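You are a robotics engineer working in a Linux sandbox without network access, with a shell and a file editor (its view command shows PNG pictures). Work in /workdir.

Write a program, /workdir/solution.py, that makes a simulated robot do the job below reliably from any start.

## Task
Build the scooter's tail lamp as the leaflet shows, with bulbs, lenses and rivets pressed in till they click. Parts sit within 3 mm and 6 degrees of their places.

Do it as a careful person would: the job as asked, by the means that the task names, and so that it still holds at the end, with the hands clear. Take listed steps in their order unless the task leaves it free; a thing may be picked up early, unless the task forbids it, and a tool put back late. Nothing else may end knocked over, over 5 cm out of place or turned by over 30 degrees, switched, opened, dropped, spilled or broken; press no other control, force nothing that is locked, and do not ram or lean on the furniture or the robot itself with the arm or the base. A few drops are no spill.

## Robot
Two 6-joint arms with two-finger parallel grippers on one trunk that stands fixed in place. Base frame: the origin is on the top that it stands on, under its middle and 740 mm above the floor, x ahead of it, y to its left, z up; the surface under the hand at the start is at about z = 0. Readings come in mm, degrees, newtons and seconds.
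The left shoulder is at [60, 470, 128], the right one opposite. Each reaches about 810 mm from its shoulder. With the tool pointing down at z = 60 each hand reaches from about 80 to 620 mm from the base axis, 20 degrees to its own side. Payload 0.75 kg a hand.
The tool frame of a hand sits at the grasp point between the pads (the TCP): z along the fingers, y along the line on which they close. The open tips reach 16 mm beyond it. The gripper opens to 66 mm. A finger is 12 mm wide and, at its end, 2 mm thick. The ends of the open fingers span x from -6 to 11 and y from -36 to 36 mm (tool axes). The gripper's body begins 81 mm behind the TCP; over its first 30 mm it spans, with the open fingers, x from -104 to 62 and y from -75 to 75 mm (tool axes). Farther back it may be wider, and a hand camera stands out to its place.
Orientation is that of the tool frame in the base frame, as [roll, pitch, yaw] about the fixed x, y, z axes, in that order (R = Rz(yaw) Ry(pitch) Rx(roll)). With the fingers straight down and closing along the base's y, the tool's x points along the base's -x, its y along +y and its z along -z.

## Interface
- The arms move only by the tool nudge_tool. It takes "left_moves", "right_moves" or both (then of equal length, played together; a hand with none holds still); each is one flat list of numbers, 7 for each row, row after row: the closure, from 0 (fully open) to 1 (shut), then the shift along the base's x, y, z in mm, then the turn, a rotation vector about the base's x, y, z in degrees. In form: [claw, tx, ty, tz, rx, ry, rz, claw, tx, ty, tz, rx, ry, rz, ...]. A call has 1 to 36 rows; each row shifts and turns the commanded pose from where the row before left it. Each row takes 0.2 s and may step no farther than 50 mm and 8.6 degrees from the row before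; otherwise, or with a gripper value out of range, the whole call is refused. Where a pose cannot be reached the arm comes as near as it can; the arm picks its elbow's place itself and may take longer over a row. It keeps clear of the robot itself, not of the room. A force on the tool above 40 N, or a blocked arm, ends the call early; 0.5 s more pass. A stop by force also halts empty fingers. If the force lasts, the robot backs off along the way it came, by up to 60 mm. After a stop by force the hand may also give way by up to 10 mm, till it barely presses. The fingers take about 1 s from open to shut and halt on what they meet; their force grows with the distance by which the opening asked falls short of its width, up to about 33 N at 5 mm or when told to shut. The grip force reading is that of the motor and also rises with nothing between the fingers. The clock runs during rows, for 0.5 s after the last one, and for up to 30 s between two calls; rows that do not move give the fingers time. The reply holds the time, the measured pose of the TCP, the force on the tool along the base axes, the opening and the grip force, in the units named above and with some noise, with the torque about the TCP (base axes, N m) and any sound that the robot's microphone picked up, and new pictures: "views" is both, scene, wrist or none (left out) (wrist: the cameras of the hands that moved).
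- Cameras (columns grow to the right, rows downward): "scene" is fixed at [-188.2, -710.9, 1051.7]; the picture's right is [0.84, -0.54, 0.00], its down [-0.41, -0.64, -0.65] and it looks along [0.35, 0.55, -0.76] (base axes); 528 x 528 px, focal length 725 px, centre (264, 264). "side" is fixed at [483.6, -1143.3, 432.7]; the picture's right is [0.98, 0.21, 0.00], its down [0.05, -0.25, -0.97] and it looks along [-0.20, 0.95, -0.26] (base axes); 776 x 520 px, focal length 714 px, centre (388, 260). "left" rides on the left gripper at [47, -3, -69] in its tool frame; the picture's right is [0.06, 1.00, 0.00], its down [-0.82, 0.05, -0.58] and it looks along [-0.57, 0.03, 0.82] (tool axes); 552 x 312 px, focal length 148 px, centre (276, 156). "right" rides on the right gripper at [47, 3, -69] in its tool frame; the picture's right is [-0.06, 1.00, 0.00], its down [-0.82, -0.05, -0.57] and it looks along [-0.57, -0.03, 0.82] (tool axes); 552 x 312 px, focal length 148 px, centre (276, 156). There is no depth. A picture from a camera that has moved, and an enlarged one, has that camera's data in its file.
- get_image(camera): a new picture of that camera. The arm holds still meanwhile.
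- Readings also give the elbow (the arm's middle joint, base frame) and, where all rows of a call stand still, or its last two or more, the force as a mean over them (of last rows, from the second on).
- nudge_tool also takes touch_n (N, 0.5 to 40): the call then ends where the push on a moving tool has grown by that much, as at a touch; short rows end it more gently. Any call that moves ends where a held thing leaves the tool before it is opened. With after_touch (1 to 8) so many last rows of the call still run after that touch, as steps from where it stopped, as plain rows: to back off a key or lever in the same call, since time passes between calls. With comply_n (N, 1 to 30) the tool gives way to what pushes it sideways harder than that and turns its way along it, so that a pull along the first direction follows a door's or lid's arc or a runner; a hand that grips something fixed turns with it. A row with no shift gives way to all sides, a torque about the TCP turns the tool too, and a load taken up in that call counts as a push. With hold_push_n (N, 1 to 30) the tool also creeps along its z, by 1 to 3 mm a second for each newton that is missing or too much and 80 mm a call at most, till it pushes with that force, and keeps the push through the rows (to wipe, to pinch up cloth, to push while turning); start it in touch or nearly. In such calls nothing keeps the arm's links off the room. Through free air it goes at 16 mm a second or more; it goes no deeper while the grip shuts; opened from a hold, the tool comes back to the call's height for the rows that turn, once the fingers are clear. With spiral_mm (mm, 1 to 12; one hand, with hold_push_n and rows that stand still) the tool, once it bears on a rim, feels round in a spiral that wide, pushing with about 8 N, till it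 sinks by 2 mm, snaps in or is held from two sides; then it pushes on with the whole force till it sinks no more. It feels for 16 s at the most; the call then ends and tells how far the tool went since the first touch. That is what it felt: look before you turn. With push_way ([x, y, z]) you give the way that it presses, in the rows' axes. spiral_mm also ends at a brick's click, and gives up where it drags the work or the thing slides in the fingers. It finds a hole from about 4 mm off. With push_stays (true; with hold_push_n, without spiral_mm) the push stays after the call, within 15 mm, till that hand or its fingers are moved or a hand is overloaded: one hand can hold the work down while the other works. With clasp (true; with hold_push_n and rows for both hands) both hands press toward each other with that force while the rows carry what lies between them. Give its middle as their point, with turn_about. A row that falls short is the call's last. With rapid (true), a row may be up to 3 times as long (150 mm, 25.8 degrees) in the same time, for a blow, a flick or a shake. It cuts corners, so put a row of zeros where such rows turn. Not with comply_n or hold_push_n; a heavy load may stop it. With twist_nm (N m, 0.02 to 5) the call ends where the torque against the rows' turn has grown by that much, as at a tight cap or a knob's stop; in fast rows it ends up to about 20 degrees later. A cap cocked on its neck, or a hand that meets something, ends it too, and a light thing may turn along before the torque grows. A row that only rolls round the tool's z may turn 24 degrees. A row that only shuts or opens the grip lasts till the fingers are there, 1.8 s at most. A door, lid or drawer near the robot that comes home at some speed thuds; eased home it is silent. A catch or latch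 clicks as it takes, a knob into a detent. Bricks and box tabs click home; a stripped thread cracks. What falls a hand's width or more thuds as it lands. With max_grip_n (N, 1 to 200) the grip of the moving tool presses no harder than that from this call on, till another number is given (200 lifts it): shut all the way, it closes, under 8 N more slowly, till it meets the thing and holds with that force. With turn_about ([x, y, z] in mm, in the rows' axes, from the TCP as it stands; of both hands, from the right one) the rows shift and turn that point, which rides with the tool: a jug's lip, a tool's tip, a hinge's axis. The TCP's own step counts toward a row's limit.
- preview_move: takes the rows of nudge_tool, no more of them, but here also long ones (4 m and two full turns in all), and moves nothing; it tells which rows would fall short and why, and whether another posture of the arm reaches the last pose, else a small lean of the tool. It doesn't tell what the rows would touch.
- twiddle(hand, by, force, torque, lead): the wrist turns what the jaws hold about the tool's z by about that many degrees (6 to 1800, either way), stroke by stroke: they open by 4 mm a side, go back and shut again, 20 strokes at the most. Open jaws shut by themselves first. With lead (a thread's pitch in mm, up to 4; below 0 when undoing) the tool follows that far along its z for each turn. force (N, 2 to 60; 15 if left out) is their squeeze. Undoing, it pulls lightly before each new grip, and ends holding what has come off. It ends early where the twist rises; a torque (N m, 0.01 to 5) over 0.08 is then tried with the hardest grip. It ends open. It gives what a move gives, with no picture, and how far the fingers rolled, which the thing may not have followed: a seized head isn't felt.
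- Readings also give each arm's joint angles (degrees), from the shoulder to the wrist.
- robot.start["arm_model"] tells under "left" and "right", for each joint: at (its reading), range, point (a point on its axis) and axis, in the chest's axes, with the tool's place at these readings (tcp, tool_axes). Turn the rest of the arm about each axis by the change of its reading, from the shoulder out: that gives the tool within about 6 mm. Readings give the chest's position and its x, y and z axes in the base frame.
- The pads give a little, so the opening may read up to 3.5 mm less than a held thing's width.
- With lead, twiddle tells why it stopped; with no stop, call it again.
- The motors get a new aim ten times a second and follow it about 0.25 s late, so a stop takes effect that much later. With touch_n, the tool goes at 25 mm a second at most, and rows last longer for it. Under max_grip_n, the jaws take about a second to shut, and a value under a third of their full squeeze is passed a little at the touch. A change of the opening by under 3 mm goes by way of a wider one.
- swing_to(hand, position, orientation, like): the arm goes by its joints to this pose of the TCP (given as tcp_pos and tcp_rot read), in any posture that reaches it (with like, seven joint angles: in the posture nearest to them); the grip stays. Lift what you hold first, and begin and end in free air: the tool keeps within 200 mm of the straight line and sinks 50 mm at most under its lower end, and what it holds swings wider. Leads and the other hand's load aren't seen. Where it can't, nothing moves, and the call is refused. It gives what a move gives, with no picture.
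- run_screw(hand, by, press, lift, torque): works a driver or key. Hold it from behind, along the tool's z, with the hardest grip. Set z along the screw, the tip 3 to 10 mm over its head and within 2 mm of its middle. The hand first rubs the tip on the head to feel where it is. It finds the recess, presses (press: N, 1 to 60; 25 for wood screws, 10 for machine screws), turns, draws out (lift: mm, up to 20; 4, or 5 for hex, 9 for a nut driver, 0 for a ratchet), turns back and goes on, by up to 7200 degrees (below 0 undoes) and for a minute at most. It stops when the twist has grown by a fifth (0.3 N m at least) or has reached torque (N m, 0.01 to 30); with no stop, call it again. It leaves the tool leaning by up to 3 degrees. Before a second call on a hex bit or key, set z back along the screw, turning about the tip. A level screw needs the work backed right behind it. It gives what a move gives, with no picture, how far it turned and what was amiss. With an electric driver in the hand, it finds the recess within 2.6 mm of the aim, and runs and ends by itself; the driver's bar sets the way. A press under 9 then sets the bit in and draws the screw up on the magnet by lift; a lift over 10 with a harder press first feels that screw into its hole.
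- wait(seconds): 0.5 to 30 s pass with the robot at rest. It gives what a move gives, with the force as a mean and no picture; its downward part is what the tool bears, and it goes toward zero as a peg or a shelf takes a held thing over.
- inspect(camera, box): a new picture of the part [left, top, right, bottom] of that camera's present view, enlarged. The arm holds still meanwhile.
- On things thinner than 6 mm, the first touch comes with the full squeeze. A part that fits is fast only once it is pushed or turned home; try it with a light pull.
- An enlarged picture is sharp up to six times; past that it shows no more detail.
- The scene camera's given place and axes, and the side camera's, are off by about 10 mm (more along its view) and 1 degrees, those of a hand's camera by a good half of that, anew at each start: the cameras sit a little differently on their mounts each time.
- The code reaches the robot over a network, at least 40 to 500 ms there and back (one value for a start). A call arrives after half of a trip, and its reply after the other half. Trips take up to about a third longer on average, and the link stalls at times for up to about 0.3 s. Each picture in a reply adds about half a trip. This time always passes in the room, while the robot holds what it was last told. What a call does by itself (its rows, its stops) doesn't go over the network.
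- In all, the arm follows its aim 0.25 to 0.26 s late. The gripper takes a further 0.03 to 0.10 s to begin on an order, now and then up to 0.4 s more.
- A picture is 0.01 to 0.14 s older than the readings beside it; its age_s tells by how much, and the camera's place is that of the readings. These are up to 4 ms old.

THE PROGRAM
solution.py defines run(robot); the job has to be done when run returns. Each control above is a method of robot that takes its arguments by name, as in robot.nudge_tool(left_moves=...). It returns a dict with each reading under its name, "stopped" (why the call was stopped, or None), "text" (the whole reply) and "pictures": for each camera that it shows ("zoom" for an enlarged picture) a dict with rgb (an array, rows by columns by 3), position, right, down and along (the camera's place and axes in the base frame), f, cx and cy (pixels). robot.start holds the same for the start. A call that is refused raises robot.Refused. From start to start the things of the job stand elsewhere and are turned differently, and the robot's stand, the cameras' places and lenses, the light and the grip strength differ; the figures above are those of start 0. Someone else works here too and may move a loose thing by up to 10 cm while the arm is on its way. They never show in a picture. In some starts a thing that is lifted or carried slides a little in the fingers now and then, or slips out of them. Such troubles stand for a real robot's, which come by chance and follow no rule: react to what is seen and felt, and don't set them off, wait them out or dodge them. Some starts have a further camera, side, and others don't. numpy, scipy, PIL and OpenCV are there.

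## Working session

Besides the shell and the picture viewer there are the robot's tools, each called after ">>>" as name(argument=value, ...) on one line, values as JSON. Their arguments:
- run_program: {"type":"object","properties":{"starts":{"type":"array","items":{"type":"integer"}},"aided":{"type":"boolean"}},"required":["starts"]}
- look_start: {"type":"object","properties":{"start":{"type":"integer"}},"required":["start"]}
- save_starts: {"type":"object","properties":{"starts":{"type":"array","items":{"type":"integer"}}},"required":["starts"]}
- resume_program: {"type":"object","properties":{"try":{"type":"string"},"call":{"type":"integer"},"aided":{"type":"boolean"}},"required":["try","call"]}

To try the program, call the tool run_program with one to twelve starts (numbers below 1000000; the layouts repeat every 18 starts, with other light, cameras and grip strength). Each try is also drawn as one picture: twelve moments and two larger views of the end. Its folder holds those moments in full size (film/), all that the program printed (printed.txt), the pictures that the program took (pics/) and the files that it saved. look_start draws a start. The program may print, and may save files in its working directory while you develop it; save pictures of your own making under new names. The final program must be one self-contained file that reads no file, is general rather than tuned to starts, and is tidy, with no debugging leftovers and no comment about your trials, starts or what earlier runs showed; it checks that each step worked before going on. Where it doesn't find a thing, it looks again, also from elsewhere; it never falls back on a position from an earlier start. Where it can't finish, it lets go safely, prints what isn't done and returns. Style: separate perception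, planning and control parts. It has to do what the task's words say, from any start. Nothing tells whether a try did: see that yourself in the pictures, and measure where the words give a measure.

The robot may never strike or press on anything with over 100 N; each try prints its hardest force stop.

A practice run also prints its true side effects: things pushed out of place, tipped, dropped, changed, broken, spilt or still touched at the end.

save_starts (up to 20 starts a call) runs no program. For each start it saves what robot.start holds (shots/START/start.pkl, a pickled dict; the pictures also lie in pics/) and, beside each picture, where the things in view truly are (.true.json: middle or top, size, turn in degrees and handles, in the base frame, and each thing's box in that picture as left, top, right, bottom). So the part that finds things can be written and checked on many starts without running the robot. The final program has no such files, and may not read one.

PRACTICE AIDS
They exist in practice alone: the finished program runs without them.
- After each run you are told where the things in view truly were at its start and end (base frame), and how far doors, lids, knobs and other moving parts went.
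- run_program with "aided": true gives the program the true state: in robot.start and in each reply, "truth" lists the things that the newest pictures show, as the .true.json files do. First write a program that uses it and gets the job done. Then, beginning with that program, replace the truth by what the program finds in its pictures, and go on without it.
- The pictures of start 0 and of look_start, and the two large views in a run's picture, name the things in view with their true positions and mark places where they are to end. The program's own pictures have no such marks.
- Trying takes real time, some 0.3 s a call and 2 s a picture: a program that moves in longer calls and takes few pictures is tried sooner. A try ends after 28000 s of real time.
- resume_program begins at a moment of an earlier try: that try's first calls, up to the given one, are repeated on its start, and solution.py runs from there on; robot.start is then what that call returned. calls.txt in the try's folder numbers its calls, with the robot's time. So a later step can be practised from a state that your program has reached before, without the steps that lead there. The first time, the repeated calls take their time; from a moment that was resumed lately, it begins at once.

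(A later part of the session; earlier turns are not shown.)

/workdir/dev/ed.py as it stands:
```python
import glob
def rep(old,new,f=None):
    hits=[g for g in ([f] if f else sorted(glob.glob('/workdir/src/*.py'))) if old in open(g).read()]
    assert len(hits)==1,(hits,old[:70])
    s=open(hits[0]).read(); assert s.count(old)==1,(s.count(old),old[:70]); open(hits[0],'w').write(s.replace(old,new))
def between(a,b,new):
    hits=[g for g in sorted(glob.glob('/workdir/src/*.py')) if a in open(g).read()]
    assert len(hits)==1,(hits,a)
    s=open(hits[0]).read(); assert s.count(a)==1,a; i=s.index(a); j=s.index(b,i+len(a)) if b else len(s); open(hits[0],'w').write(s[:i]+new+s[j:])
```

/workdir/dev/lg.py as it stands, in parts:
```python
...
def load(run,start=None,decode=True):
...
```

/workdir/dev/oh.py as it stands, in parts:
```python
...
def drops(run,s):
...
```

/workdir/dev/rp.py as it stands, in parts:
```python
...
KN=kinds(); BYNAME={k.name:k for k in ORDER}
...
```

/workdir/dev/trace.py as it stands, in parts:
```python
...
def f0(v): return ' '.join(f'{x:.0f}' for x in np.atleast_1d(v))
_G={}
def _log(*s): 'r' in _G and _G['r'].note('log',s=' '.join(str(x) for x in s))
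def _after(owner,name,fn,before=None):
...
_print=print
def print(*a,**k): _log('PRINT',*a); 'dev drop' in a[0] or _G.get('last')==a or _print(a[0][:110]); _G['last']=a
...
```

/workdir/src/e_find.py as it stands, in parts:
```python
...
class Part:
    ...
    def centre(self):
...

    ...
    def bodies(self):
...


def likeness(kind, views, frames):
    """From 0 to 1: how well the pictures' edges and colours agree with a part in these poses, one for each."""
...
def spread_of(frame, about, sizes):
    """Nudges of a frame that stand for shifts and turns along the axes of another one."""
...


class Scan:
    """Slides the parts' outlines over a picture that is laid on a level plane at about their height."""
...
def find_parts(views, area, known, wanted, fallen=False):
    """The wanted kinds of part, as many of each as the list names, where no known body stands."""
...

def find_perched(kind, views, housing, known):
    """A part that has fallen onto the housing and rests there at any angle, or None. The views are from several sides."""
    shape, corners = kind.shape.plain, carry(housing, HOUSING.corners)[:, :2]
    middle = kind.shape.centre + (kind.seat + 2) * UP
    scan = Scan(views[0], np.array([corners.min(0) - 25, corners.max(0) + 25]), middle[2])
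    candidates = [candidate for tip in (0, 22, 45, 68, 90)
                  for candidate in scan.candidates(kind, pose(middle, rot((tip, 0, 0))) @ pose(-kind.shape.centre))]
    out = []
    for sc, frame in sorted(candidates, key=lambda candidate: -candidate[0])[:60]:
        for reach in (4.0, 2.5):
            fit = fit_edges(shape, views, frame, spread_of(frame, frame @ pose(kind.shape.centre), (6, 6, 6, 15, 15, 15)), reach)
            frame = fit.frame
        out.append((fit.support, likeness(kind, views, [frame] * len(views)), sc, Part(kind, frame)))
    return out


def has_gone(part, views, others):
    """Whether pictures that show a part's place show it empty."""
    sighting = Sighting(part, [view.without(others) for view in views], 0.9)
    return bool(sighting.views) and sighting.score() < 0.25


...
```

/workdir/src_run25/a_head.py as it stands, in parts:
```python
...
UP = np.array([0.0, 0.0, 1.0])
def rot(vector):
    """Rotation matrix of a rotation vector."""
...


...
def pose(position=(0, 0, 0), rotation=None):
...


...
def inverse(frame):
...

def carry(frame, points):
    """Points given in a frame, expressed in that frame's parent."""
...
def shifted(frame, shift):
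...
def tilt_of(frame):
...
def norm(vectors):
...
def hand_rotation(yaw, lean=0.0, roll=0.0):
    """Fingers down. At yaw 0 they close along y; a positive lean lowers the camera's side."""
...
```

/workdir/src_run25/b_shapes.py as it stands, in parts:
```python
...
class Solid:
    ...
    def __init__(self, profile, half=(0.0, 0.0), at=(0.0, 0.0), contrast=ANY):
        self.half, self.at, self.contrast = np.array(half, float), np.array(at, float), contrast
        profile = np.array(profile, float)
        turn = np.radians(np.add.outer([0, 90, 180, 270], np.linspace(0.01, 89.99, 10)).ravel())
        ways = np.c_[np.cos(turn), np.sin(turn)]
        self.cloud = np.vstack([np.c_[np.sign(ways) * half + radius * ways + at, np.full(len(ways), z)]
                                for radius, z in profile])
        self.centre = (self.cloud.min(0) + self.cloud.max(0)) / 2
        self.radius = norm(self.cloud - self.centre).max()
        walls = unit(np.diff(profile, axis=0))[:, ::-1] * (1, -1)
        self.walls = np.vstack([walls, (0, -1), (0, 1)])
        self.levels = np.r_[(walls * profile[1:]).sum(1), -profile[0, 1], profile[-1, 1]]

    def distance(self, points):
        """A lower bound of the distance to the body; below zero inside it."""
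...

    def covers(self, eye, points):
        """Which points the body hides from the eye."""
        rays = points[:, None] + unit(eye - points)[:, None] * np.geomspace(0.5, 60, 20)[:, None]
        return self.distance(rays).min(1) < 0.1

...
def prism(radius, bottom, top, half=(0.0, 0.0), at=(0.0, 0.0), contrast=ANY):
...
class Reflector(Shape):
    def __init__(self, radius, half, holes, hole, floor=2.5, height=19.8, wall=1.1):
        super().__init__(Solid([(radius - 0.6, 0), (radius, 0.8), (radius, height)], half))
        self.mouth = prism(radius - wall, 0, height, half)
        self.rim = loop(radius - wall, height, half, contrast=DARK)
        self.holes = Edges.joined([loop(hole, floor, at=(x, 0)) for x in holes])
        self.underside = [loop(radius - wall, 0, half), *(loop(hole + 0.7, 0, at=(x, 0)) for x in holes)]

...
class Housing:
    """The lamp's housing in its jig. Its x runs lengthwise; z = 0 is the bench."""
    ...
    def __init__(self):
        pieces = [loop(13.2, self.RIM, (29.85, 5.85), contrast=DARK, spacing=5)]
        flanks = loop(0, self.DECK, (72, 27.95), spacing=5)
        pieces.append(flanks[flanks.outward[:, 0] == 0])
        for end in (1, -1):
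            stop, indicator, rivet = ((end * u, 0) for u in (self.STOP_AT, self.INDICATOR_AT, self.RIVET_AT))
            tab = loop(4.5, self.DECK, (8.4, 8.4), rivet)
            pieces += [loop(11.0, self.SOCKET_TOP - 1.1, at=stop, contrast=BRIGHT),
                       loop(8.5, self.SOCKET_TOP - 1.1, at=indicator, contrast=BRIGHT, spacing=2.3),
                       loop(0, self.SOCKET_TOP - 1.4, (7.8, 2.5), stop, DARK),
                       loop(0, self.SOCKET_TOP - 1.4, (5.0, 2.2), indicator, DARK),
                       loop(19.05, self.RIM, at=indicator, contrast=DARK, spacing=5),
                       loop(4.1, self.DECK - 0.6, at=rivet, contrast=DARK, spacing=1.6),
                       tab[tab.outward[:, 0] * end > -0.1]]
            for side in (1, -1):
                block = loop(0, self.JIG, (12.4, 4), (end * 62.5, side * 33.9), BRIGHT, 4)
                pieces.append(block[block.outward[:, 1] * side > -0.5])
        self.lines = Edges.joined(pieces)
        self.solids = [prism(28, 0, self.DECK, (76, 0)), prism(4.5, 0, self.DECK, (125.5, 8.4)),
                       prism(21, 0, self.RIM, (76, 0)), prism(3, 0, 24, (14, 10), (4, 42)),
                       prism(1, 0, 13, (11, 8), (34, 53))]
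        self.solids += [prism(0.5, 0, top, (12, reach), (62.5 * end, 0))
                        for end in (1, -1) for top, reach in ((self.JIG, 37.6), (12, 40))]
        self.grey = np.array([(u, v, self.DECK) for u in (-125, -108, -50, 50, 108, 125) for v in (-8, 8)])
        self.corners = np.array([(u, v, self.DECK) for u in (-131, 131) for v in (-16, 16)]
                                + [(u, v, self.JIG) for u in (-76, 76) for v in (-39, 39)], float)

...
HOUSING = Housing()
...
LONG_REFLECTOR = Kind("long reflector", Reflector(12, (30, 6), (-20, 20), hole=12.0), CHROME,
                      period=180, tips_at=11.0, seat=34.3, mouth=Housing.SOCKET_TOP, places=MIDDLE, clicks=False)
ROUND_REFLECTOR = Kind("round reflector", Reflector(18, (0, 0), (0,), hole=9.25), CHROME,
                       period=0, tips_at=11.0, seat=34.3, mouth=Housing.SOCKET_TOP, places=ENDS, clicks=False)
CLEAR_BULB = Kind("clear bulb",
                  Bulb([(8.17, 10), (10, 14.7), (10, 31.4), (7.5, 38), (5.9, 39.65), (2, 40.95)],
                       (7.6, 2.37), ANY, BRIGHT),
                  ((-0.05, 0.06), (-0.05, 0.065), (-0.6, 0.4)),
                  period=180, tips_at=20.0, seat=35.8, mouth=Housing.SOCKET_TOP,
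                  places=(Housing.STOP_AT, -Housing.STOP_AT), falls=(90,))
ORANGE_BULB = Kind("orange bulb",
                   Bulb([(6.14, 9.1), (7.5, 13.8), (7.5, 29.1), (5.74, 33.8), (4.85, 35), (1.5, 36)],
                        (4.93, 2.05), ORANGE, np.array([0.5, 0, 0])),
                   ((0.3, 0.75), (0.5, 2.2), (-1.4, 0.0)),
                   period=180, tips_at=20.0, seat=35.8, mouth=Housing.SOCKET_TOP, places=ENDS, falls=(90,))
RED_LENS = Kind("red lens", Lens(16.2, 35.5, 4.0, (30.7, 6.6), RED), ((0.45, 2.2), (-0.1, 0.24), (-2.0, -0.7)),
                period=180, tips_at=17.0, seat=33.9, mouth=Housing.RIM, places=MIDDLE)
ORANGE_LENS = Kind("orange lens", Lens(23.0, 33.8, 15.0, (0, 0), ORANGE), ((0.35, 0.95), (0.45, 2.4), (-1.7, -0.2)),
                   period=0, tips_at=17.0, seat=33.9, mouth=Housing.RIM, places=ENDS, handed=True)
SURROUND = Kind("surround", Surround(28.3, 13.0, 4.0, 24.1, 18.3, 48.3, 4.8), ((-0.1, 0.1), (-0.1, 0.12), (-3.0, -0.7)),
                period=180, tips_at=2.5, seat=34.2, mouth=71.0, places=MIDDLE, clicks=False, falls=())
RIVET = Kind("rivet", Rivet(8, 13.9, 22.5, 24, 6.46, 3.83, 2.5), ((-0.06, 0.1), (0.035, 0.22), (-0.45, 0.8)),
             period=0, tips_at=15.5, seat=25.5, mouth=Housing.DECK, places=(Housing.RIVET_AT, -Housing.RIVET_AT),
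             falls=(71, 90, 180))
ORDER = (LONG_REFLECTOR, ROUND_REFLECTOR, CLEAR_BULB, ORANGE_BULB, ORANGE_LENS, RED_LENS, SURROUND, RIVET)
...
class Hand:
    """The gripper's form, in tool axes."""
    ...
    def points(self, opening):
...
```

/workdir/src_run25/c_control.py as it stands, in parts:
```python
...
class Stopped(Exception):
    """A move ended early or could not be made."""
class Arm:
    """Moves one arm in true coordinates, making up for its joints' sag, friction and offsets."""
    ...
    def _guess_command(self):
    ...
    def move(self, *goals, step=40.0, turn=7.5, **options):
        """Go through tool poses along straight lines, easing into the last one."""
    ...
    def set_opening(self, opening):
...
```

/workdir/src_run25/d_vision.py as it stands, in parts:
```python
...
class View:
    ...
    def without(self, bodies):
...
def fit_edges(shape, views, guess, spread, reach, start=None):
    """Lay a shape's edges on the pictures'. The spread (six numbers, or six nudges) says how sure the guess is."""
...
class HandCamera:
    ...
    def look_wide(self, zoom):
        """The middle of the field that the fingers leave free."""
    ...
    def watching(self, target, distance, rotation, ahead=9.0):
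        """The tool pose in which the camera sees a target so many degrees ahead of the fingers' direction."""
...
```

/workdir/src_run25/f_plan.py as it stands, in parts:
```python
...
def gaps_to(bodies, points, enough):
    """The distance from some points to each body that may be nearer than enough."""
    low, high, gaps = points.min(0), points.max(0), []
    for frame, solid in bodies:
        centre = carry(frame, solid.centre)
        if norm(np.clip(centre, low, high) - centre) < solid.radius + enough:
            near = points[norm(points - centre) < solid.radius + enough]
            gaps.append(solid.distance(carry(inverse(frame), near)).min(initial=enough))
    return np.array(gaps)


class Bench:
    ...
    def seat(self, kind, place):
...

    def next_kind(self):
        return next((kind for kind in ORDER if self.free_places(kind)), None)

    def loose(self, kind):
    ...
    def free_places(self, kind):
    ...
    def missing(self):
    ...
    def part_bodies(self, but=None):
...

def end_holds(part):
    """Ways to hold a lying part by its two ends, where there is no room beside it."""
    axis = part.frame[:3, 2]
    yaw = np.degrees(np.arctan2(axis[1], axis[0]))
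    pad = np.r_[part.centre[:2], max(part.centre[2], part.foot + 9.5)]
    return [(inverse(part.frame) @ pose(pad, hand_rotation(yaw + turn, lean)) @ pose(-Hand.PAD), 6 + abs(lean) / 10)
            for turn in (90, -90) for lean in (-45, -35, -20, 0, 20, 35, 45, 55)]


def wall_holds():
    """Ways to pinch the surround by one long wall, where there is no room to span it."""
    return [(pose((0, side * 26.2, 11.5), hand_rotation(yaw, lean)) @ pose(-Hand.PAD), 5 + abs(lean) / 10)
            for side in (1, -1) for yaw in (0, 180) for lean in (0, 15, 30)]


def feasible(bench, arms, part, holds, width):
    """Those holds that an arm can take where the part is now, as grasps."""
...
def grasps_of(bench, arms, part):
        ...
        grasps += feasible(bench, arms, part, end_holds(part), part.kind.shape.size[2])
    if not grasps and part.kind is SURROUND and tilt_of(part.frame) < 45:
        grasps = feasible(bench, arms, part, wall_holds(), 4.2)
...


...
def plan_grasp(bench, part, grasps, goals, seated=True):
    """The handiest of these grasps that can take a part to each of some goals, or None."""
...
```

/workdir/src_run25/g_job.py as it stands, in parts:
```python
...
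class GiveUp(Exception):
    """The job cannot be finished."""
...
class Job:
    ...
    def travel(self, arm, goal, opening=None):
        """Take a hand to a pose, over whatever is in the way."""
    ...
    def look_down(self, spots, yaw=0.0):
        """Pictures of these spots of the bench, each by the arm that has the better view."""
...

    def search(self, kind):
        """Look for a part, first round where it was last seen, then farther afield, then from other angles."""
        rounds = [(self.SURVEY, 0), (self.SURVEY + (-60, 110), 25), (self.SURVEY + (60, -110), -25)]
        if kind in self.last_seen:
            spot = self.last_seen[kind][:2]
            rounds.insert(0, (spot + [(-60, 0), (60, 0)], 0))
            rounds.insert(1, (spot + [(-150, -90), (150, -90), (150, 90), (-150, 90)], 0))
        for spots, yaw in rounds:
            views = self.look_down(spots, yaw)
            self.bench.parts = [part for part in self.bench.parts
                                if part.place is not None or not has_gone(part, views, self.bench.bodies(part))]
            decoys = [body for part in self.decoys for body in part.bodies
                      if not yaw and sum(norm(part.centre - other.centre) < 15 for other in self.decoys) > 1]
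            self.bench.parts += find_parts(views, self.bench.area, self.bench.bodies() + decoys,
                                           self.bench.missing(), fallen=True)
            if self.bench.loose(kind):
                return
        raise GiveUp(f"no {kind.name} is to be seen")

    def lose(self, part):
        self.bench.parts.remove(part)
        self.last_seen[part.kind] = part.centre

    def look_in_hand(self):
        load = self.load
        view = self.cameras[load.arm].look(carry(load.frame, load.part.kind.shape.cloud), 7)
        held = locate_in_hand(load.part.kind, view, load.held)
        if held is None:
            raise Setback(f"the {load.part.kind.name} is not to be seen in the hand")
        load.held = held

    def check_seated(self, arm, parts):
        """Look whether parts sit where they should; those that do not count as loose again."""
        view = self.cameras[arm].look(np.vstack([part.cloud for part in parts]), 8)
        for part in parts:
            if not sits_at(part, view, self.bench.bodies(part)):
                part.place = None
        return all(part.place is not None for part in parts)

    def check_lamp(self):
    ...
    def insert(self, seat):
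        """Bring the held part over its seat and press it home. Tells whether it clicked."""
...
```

View /workdir/v/a.png

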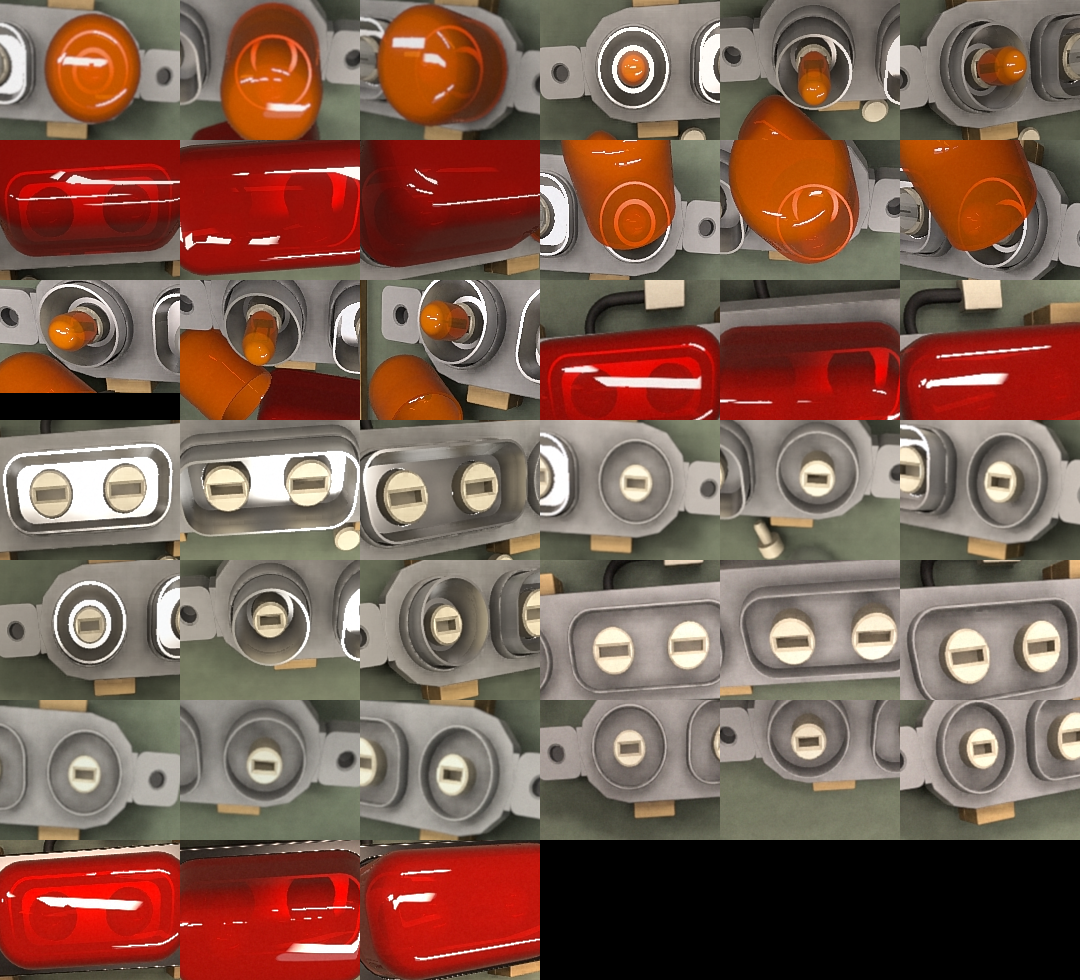

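```bash
cd /workdir && cat > /tmp/e.py <<'EOF'
from ed import *
between('def find_perched(','def has_gone(','''def find_perched(kind, views, housing, known):
    """A part that rests on the housing at any angle, or None. The pictures are from several sides."""
    middle, corners = kind.shape.centre + (kind.seat + 2) * UP, carry(housing, HOUSING.corners)[:, :2]
    tall = [(frame, solid) for frame, solid in known if carry(frame, solid.cloud)[:, 2].max() > middle[2] + 2]
    views = [view.without(tall) for view in views]
    scan = Scan(views[0], np.array([corners.min(0) - 25, corners.max(0) + 25]), middle[2])
    candidates = [candidate for tip in (0, 22, 45, 68, 90)
                  for candidate in scan.candidates(kind, pose(middle, rot((tip, 0, 0))) @ pose(-kind.shape.centre))]
    best, most = None, 0.44
    for _, frame in sorted(candidates, key=lambda candidate: -candidate[0])[:40]:
        for reach in (4.0, 2.5):
            spread = spread_of(frame, frame @ pose(kind.shape.centre), (6, 6, 6, 15, 15, 15))
            fit = fit_edges(kind.shape.plain, views, frame, spread, reach)
            frame = fit.frame
        part, merit = Part(kind, frame, disturbed=True), fit.support * likeness(kind, views, [frame] * len(views))
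        if merit > most and HOUSING.deck.distance(carry(inverse(housing), part.cloud)).min() > -3 - kind.sunk:
            best, most = part, merit
    return best


'''.replace(" - kind.sunk"," + min(0, kind.seat - Housing.DECK)"))
rep('''        self.solids = [prism(28, 0, self.DECK, (76, 0)), prism(4.5, 0, self.DECK, (125.5, 8.4)),
                       prism(21, 0, self.RIM, (76, 0)), prism(3, 0, 24, (14, 10), (4, 42)),
                       prism(1, 0, 13, (11, 8), (34, 53))]''','''        self.deck = prism(28, 0, self.DECK, (76, 0))
        self.solids = [self.deck, prism(4.5, 0, self.DECK, (125.5, 8.4)), prism(21, 0, self.RIM, (76, 0)),
                       prism(3, 0, 24, (14, 10), (4, 42)), prism(1, 0, 13, (11, 8), (34, 53))]''')
rep('''        self.levels = np.r_[(walls * profile[1:]).sum(1), -profile[0, 1], profile[-1, 1]]
''','''        self.levels = np.r_[(walls * profile[1:]).sum(1), -profile[0, 1], profile[-1, 1]]
        self.hollow = None      # the room in it that fingers can reach into
''')
rep('''    def covers(self, eye, points):''','''    def gap(self, points):
        """How near some points come to the body, or from within to the wall of its hollow."""
        gaps = self.distance(points)
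        if self.hollow and (gaps < 0).any():
            return -self.hollow.distance(points[gaps < 1.5]).max()
        return gaps.min(initial=np.inf)

    def covers(self, eye, points):''')
rep('''        self.mouth = prism(radius - wall, 0, height, half)
''','''        self.solids[0].hollow = prism(radius - wall, height / 2, 2 * height, half)
        self.mouth = prism(radius - wall, 0, height, half)
''')
rep("gaps.append(solid.distance(carry(inverse(frame), near)).min(initial=enough))","gaps.append(min(enough, solid.gap(carry(inverse(frame), near))))")
EOF
./py /tmp/e.py && ./build final && cat > dev/oh2.py <<'EOF'
from oh import *
INV={v:k for k,v in KN.items()}
for s in sys.argv[1:]:
    prev=[]
    for d in drops('024',s):
        k=d['kind']; j=d['job']; b=j.bench
        b.parts=[p for p in b.parts if p.kind is not k and not any(p.kind is q.kind for q in prev)]+prev
        t=time.time(); p=find_perched(k,d['views'],b.housing,b.part_bodies())
        T={tuple(x['centre']):x for tr in d['truth'] for x in tr or [] if x['name']==INV[k]}
        print(s,d['n'],k.name,[(x['centre'],x['tilt']) for x in T.values() if x['centre'][2]>35],'->',p and (p.centre.round(),round(tilt_of(p.frame))),f'{time.time()-t:.1f}s',end=' ')
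        if p:
            b.parts.append(p); prev=prev+[p]; g=grasps_of(b,j.arms,p); seat=min([b.seat(k,u) for u in k.places],key=lambda f:norm(f[:3,3]-p.centre))
            dr=plan_grasp(b,p,g,[seat]); print('grasps',len(g),min([round(x.cost) for x in g],default=None),'direct',dr and (round(dr.cost),dr.width,round(180-tilt_of(p.frame@dr.hold))),end='')
        print()
EOF
./py dev/oh2.py 54 61 83 55 60 56 67 89
```

```text
54 131 clear bulb [([266.0, -62.0, 55.0], 90)] -> (array([266., -63.,  54.]), 91) 3.7s grasps 0 None direct None
54 148 clear bulb [([268.0, -61.0, 85.0], 0), ([266.0, -62.0, 55.0], 90)] -> None 3.6s 
54 166 orange bulb [([265.0, 36.0, 54.0], 57)] -> (array([266.,  34.,  53.]), 55) 2.1s grasps 33 11 direct (35, np.float64(14.999999771536936), 1)
54 184 orange bulb [([265.0, 36.0, 54.0], 57)] -> None 1.6s 
61 132 clear bulb [([256.0, -43.0, 54.0], 92)] -> (array([260., -45.,  54.]), 89) 3.5s grasps 35 11 direct (31, np.float64(19.99999969538258), 29)
61 151 clear bulb [([256.0, -47.0, 54.0], 108), ([260.0, -17.0, 58.0], 67)] -> None 2.8s 
61 168 orange bulb [([263.0, 36.0, 56.0], 0)] -> (array([266.,  35.,  56.]), 1) 0.5s grasps 264 4 direct (11, np.float64(14.999999771536936), 9)
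61 187 orange bulb [([262.0, -111.0, 58.0], 18), ([263.0, 36.0, 56.0], 0)] -> (array([ 265., -113.,   58.]), 17) 0.7s grasps 247 3 direct (9, np.float64(14.999999771536936), 7)
83 138 clear bulb [([267.0, -52.0, 66.0], 0)] -> (array([267., -54.,  65.]), 1) 2.0s grasps 245 2 direct (8, np.float64(19.99999969538258), 9)
83 155 clear bulb [([267.0, -52.0, 66.0], 0), ([266.0, -26.0, 56.0], 57)] -> (array([266., -27.,  56.]), 60) 2.6s grasps 15 10 direct None
83 174 orange bulb [([265.0, -124.0, 56.0], 51)] -> (array([ 265., -126.,   57.]), 48) 0.5s grasps 19 8 direct (16, np.float64(14.999999771536936), 24)
83 191 orange bulb [([261.0, 27.0, 56.0], 48), ([265.0, -124.0, 56.0], 51)] -> (array([262.,  26.,  56.]), 45) 0.5s grasps 56 10 direct (17, np.float64(14.999999771536936), 15)
55 202 orange lens [([263.0, 36.0, 60.0], 0)] -> (array([268.,  36.,  58.]), 1) 1.2s grasps 255 2 direct (3, np.float64(45.99999929937994), 11)
55 220 orange lens [([263.0, 36.0, 60.0], 0)] -> None 1.0s 
55 237 red lens [([252.0, -37.0, 67.0], 23)] -> (array([256., -37.,  67.]), 24) 3.2s grasps 37 19 direct (20, np.float64(45.59999950651978), 27)
60 206 orange lens [([242.0, 29.0, 68.0], 46)] -> (array([237.,  29.,  66.]), 46) 2.2s grasps 47 6 direct (7, np.float64(45.99999929937994), 22)
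60 223 orange lens [([242.0, 29.0, 68.0], 46)] -> None 0.5s 
60 243 red lens [([263.0, -44.0, 63.0], 5)] -> (array([258., -43.,  61.]), 6) 3.3s grasps 59 2 direct (3, np.float64(45.59999950651978), 4)
56 82 long reflector [([263.0, -40.0, 44.0], 0)] -> (array([262., -39.,  46.]), 0) 5.1s grasps 64 4 direct (7, np.float64(35.9999996344591), 10)
56 100 round reflector [] -> None 2.5s 
56 120 round reflector [([262.0, -116.0, 44.0], 0)] -> (array([ 262., -114.,   46.]), 1) 2.4s grasps 181 4 direct (7, np.float64(35.999999451688645), 10)
67 83 long reflector [] -> None 5.9s 
67 101 round reflector [] -> None 2.4s 
67 119 round reflector [] -> None 2.3s 
89 260 surround [([263.0, -40.0, 41.0], 0)] -> (array([260., -40.,  42.]), 0) 7.7s grasps 56 4 direct (8, np.float64(56.599999137932706), 10)
```

```bash
cd /workdir && cat > /tmp/e.py <<'EOF'
from ed import *
between('def end_holds(','def wall_holds(','''def hold_across(part, point, turn, lean):
    """A hold from above on a lying part, with the pads at a point. At turn 0 the fingers close across it."""
    yaw = np.degrees(np.arctan2(part.frame[1, 2], part.frame[0, 2]))
    return inverse(part.frame) @ pose(point, hand_rotation(yaw + turn, lean)) @ pose(-Hand.PAD)


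def end_holds(part):
    """Ways to hold a lying part by its two ends, where there is no room beside it."""
    pad = np.r_[part.centre[:2], max(part.centre[2], part.foot + 9.5)]
    return [(hold_across(part, pad, turn, lean), 6 + abs(lean) / 10)
            for turn in (90, -90) for lean in (-45, -35, -20, 0, 20, 35, 45, 55)]


def tip_holds(part):
    """Ways to nip a lying part with the very fingertips, where they cannot reach down beside it."""
    middle = part.kind.shape.solids[0].centre
    return [(hold_across(part, carry(part.frame, middle + slide * UP) + lift * UP, turn, 0), 2 * lift + abs(slide) / 2)
            for turn in (0, 180) for slide in (-8, -4, 0, 4, 8) for lift in (3.0, 6.0, 8.5)]


''')
rep('''    if not grasps and part.kind is SURROUND''','''    if not grasps and part.lying and not part.kind.oblong:
        grasps = feasible(bench, arms, part, tip_holds(part), part.kind.width)
    if not grasps and part.kind is SURROUND''')
between('    def search(self, kind):','    def lose(self, part):','''    def search(self, kind):
        """Look for a part: round where it was last seen, on the housing, farther afield and from other angles."""
        rounds = [functools.partial(self.search_bench, self.SURVEY), functools.partial(self.search_housing, kind)]
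        rounds += [functools.partial(self.search_bench, self.SURVEY + (-60 * way, 110 * way), 25 * way)
                   for way in (1, -1)]
        if kind in self.last_seen:
            spot = self.last_seen[kind]
            rounds[:0] = [functools.partial(self.search_bench, spot[:2] + around)
                          for around in ([(-60, 0), (60, 0)], [(-150, -90), (150, -90), (150, 90), (-150, 90)])]
            if self.bench.near_housing(spot):
                rounds.insert(0, functools.partial(self.search_housing, kind))
        for look in rounds:
            look()
            if self.bench.loose(kind):
                return
        raise GiveUp(f"no {kind.name} is to be seen")

    def false_bodies(self):
        """The bodies of sightings that have proved false more than once."""
        return [body for part in self.decoys for body in part.bodies
                if sum(norm(part.centre - other.centre) < 15 for other in self.decoys) > 1]

    def search_bench(self, spots, yaw=0.0):
        bench, views = self.bench, self.look_down(spots, yaw)
        bench.parts = [part for part in bench.parts
                       if part.place is not None or not has_gone(part, views, bench.bodies(part))]
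        known = bench.bodies() + ([] if yaw else self.false_bodies())
        bench.parts += find_parts(views, bench.area, known, bench.missing(), fallen=True)

    def search_housing(self, kind):
        arm, views = self.working or self.arms[0], []
        camera, middle = self.cameras[arm], carry(self.bench.housing, 50 * UP)
        for lean, roll in ((-6, 0), (22, 0), (-6, -28 * arm.sign)):
            self.travel(arm, camera.watching(middle, 230.0, hand_rotation(0, lean, roll), ahead=6), Arm.OPENING)
            views.append(camera.look_wide(2.5))
        part = find_perched(kind, views, self.bench.housing, self.bench.part_bodies() + self.false_bodies())
        self.bench.parts += [part] if part else []

''')
rep('''    def next_kind(self):''','''    def near_housing(self, point):
        return (abs(carry(inverse(self.housing), point))[:2] < HOUSING.corners.max(0)[:2] + 20).all()

    def next_kind(self):''')
EOF
./py /tmp/e.py && ./build final && ./py dev/oh2.py 54 | head -1; cat > dev/drop3.py <<'EOF'
# dev only: let parts fall over the housing, to practise the recovery
_MODES=[(CLEAR_BULB,ORANGE_BULB),(ORANGE_LENS,RED_LENS,SURROUND,RIVET),(LONG_REFLECTOR,ROUND_REFLECTOR,RIVET),(CLEAR_BULB,ORANGE_BULB),(ORANGE_LENS,RED_LENS,SURROUND),(LONG_REFLECTOR,ROUND_REFLECTOR,SURROUND),(CLEAR_BULB,ORANGE_BULB),(CLEAR_BULB,ORANGE_BULB)]
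for _M in range(8):
    try: _os.mkdir(f'/tmp/mode{_M}'); break
    except FileExistsError: pass
_rng=np.random.default_rng(_M+int(_tm.time()))
_lih=Job.look_in_hand
def _drop(j):
    l=j.load; k=l.part.kind; _lih(j); key=(k,len(j.bench.free_places(k)))
    if k not in _MODES[_M] or key in _G: return
    _G[key]=1; a=l.arm
    a.move(shifted(a.tool,np.r_[_rng.normal(0,(1,1,1,9,6,4,4,2)[_M],2),0]))
    _log('DROP',k.name,f0(l.frame[:3,3])); _print('DROP',k.name); a.set_opening(l.width+12); a.set_opening(l.width+12)
    l.width=-10; l.arm._guess_command(); _G['w']=a.width
    raise Stopped('dev drop')
Job.look_in_hand=_drop
_lg=Job.let_go
def _letgo(j,f):
    if j.load.width<0: j.load.width=_G['w']-6
    _lg(j,f)
Job.let_go=_letgo
_fo=Job.fit_one
def _fit(j,k):
    if ORDER.index(k)>max(ORDER.index(x) for x in _MODES[_M]): raise GiveUp('dev end %d'%_M)
    _fo(j,k)
Job.fit_one=_fit
EOF
cat >> dev/trace.py <<'EOF'
_after(_g,'find_perched',lambda p,k,*a:_log('perched',k.name,p and (f0(p.centre),f0(tilt_of(p.frame)))))
EOF
rm -rf /tmp/mode*; ./build dev/drop3.py
```

```text
54 131 clear bulb [([266.0, -62.0, 55.0], 90)] -> (array([266., -63.,  54.]), 91) 2.2s grasps 7 23 direct None
```

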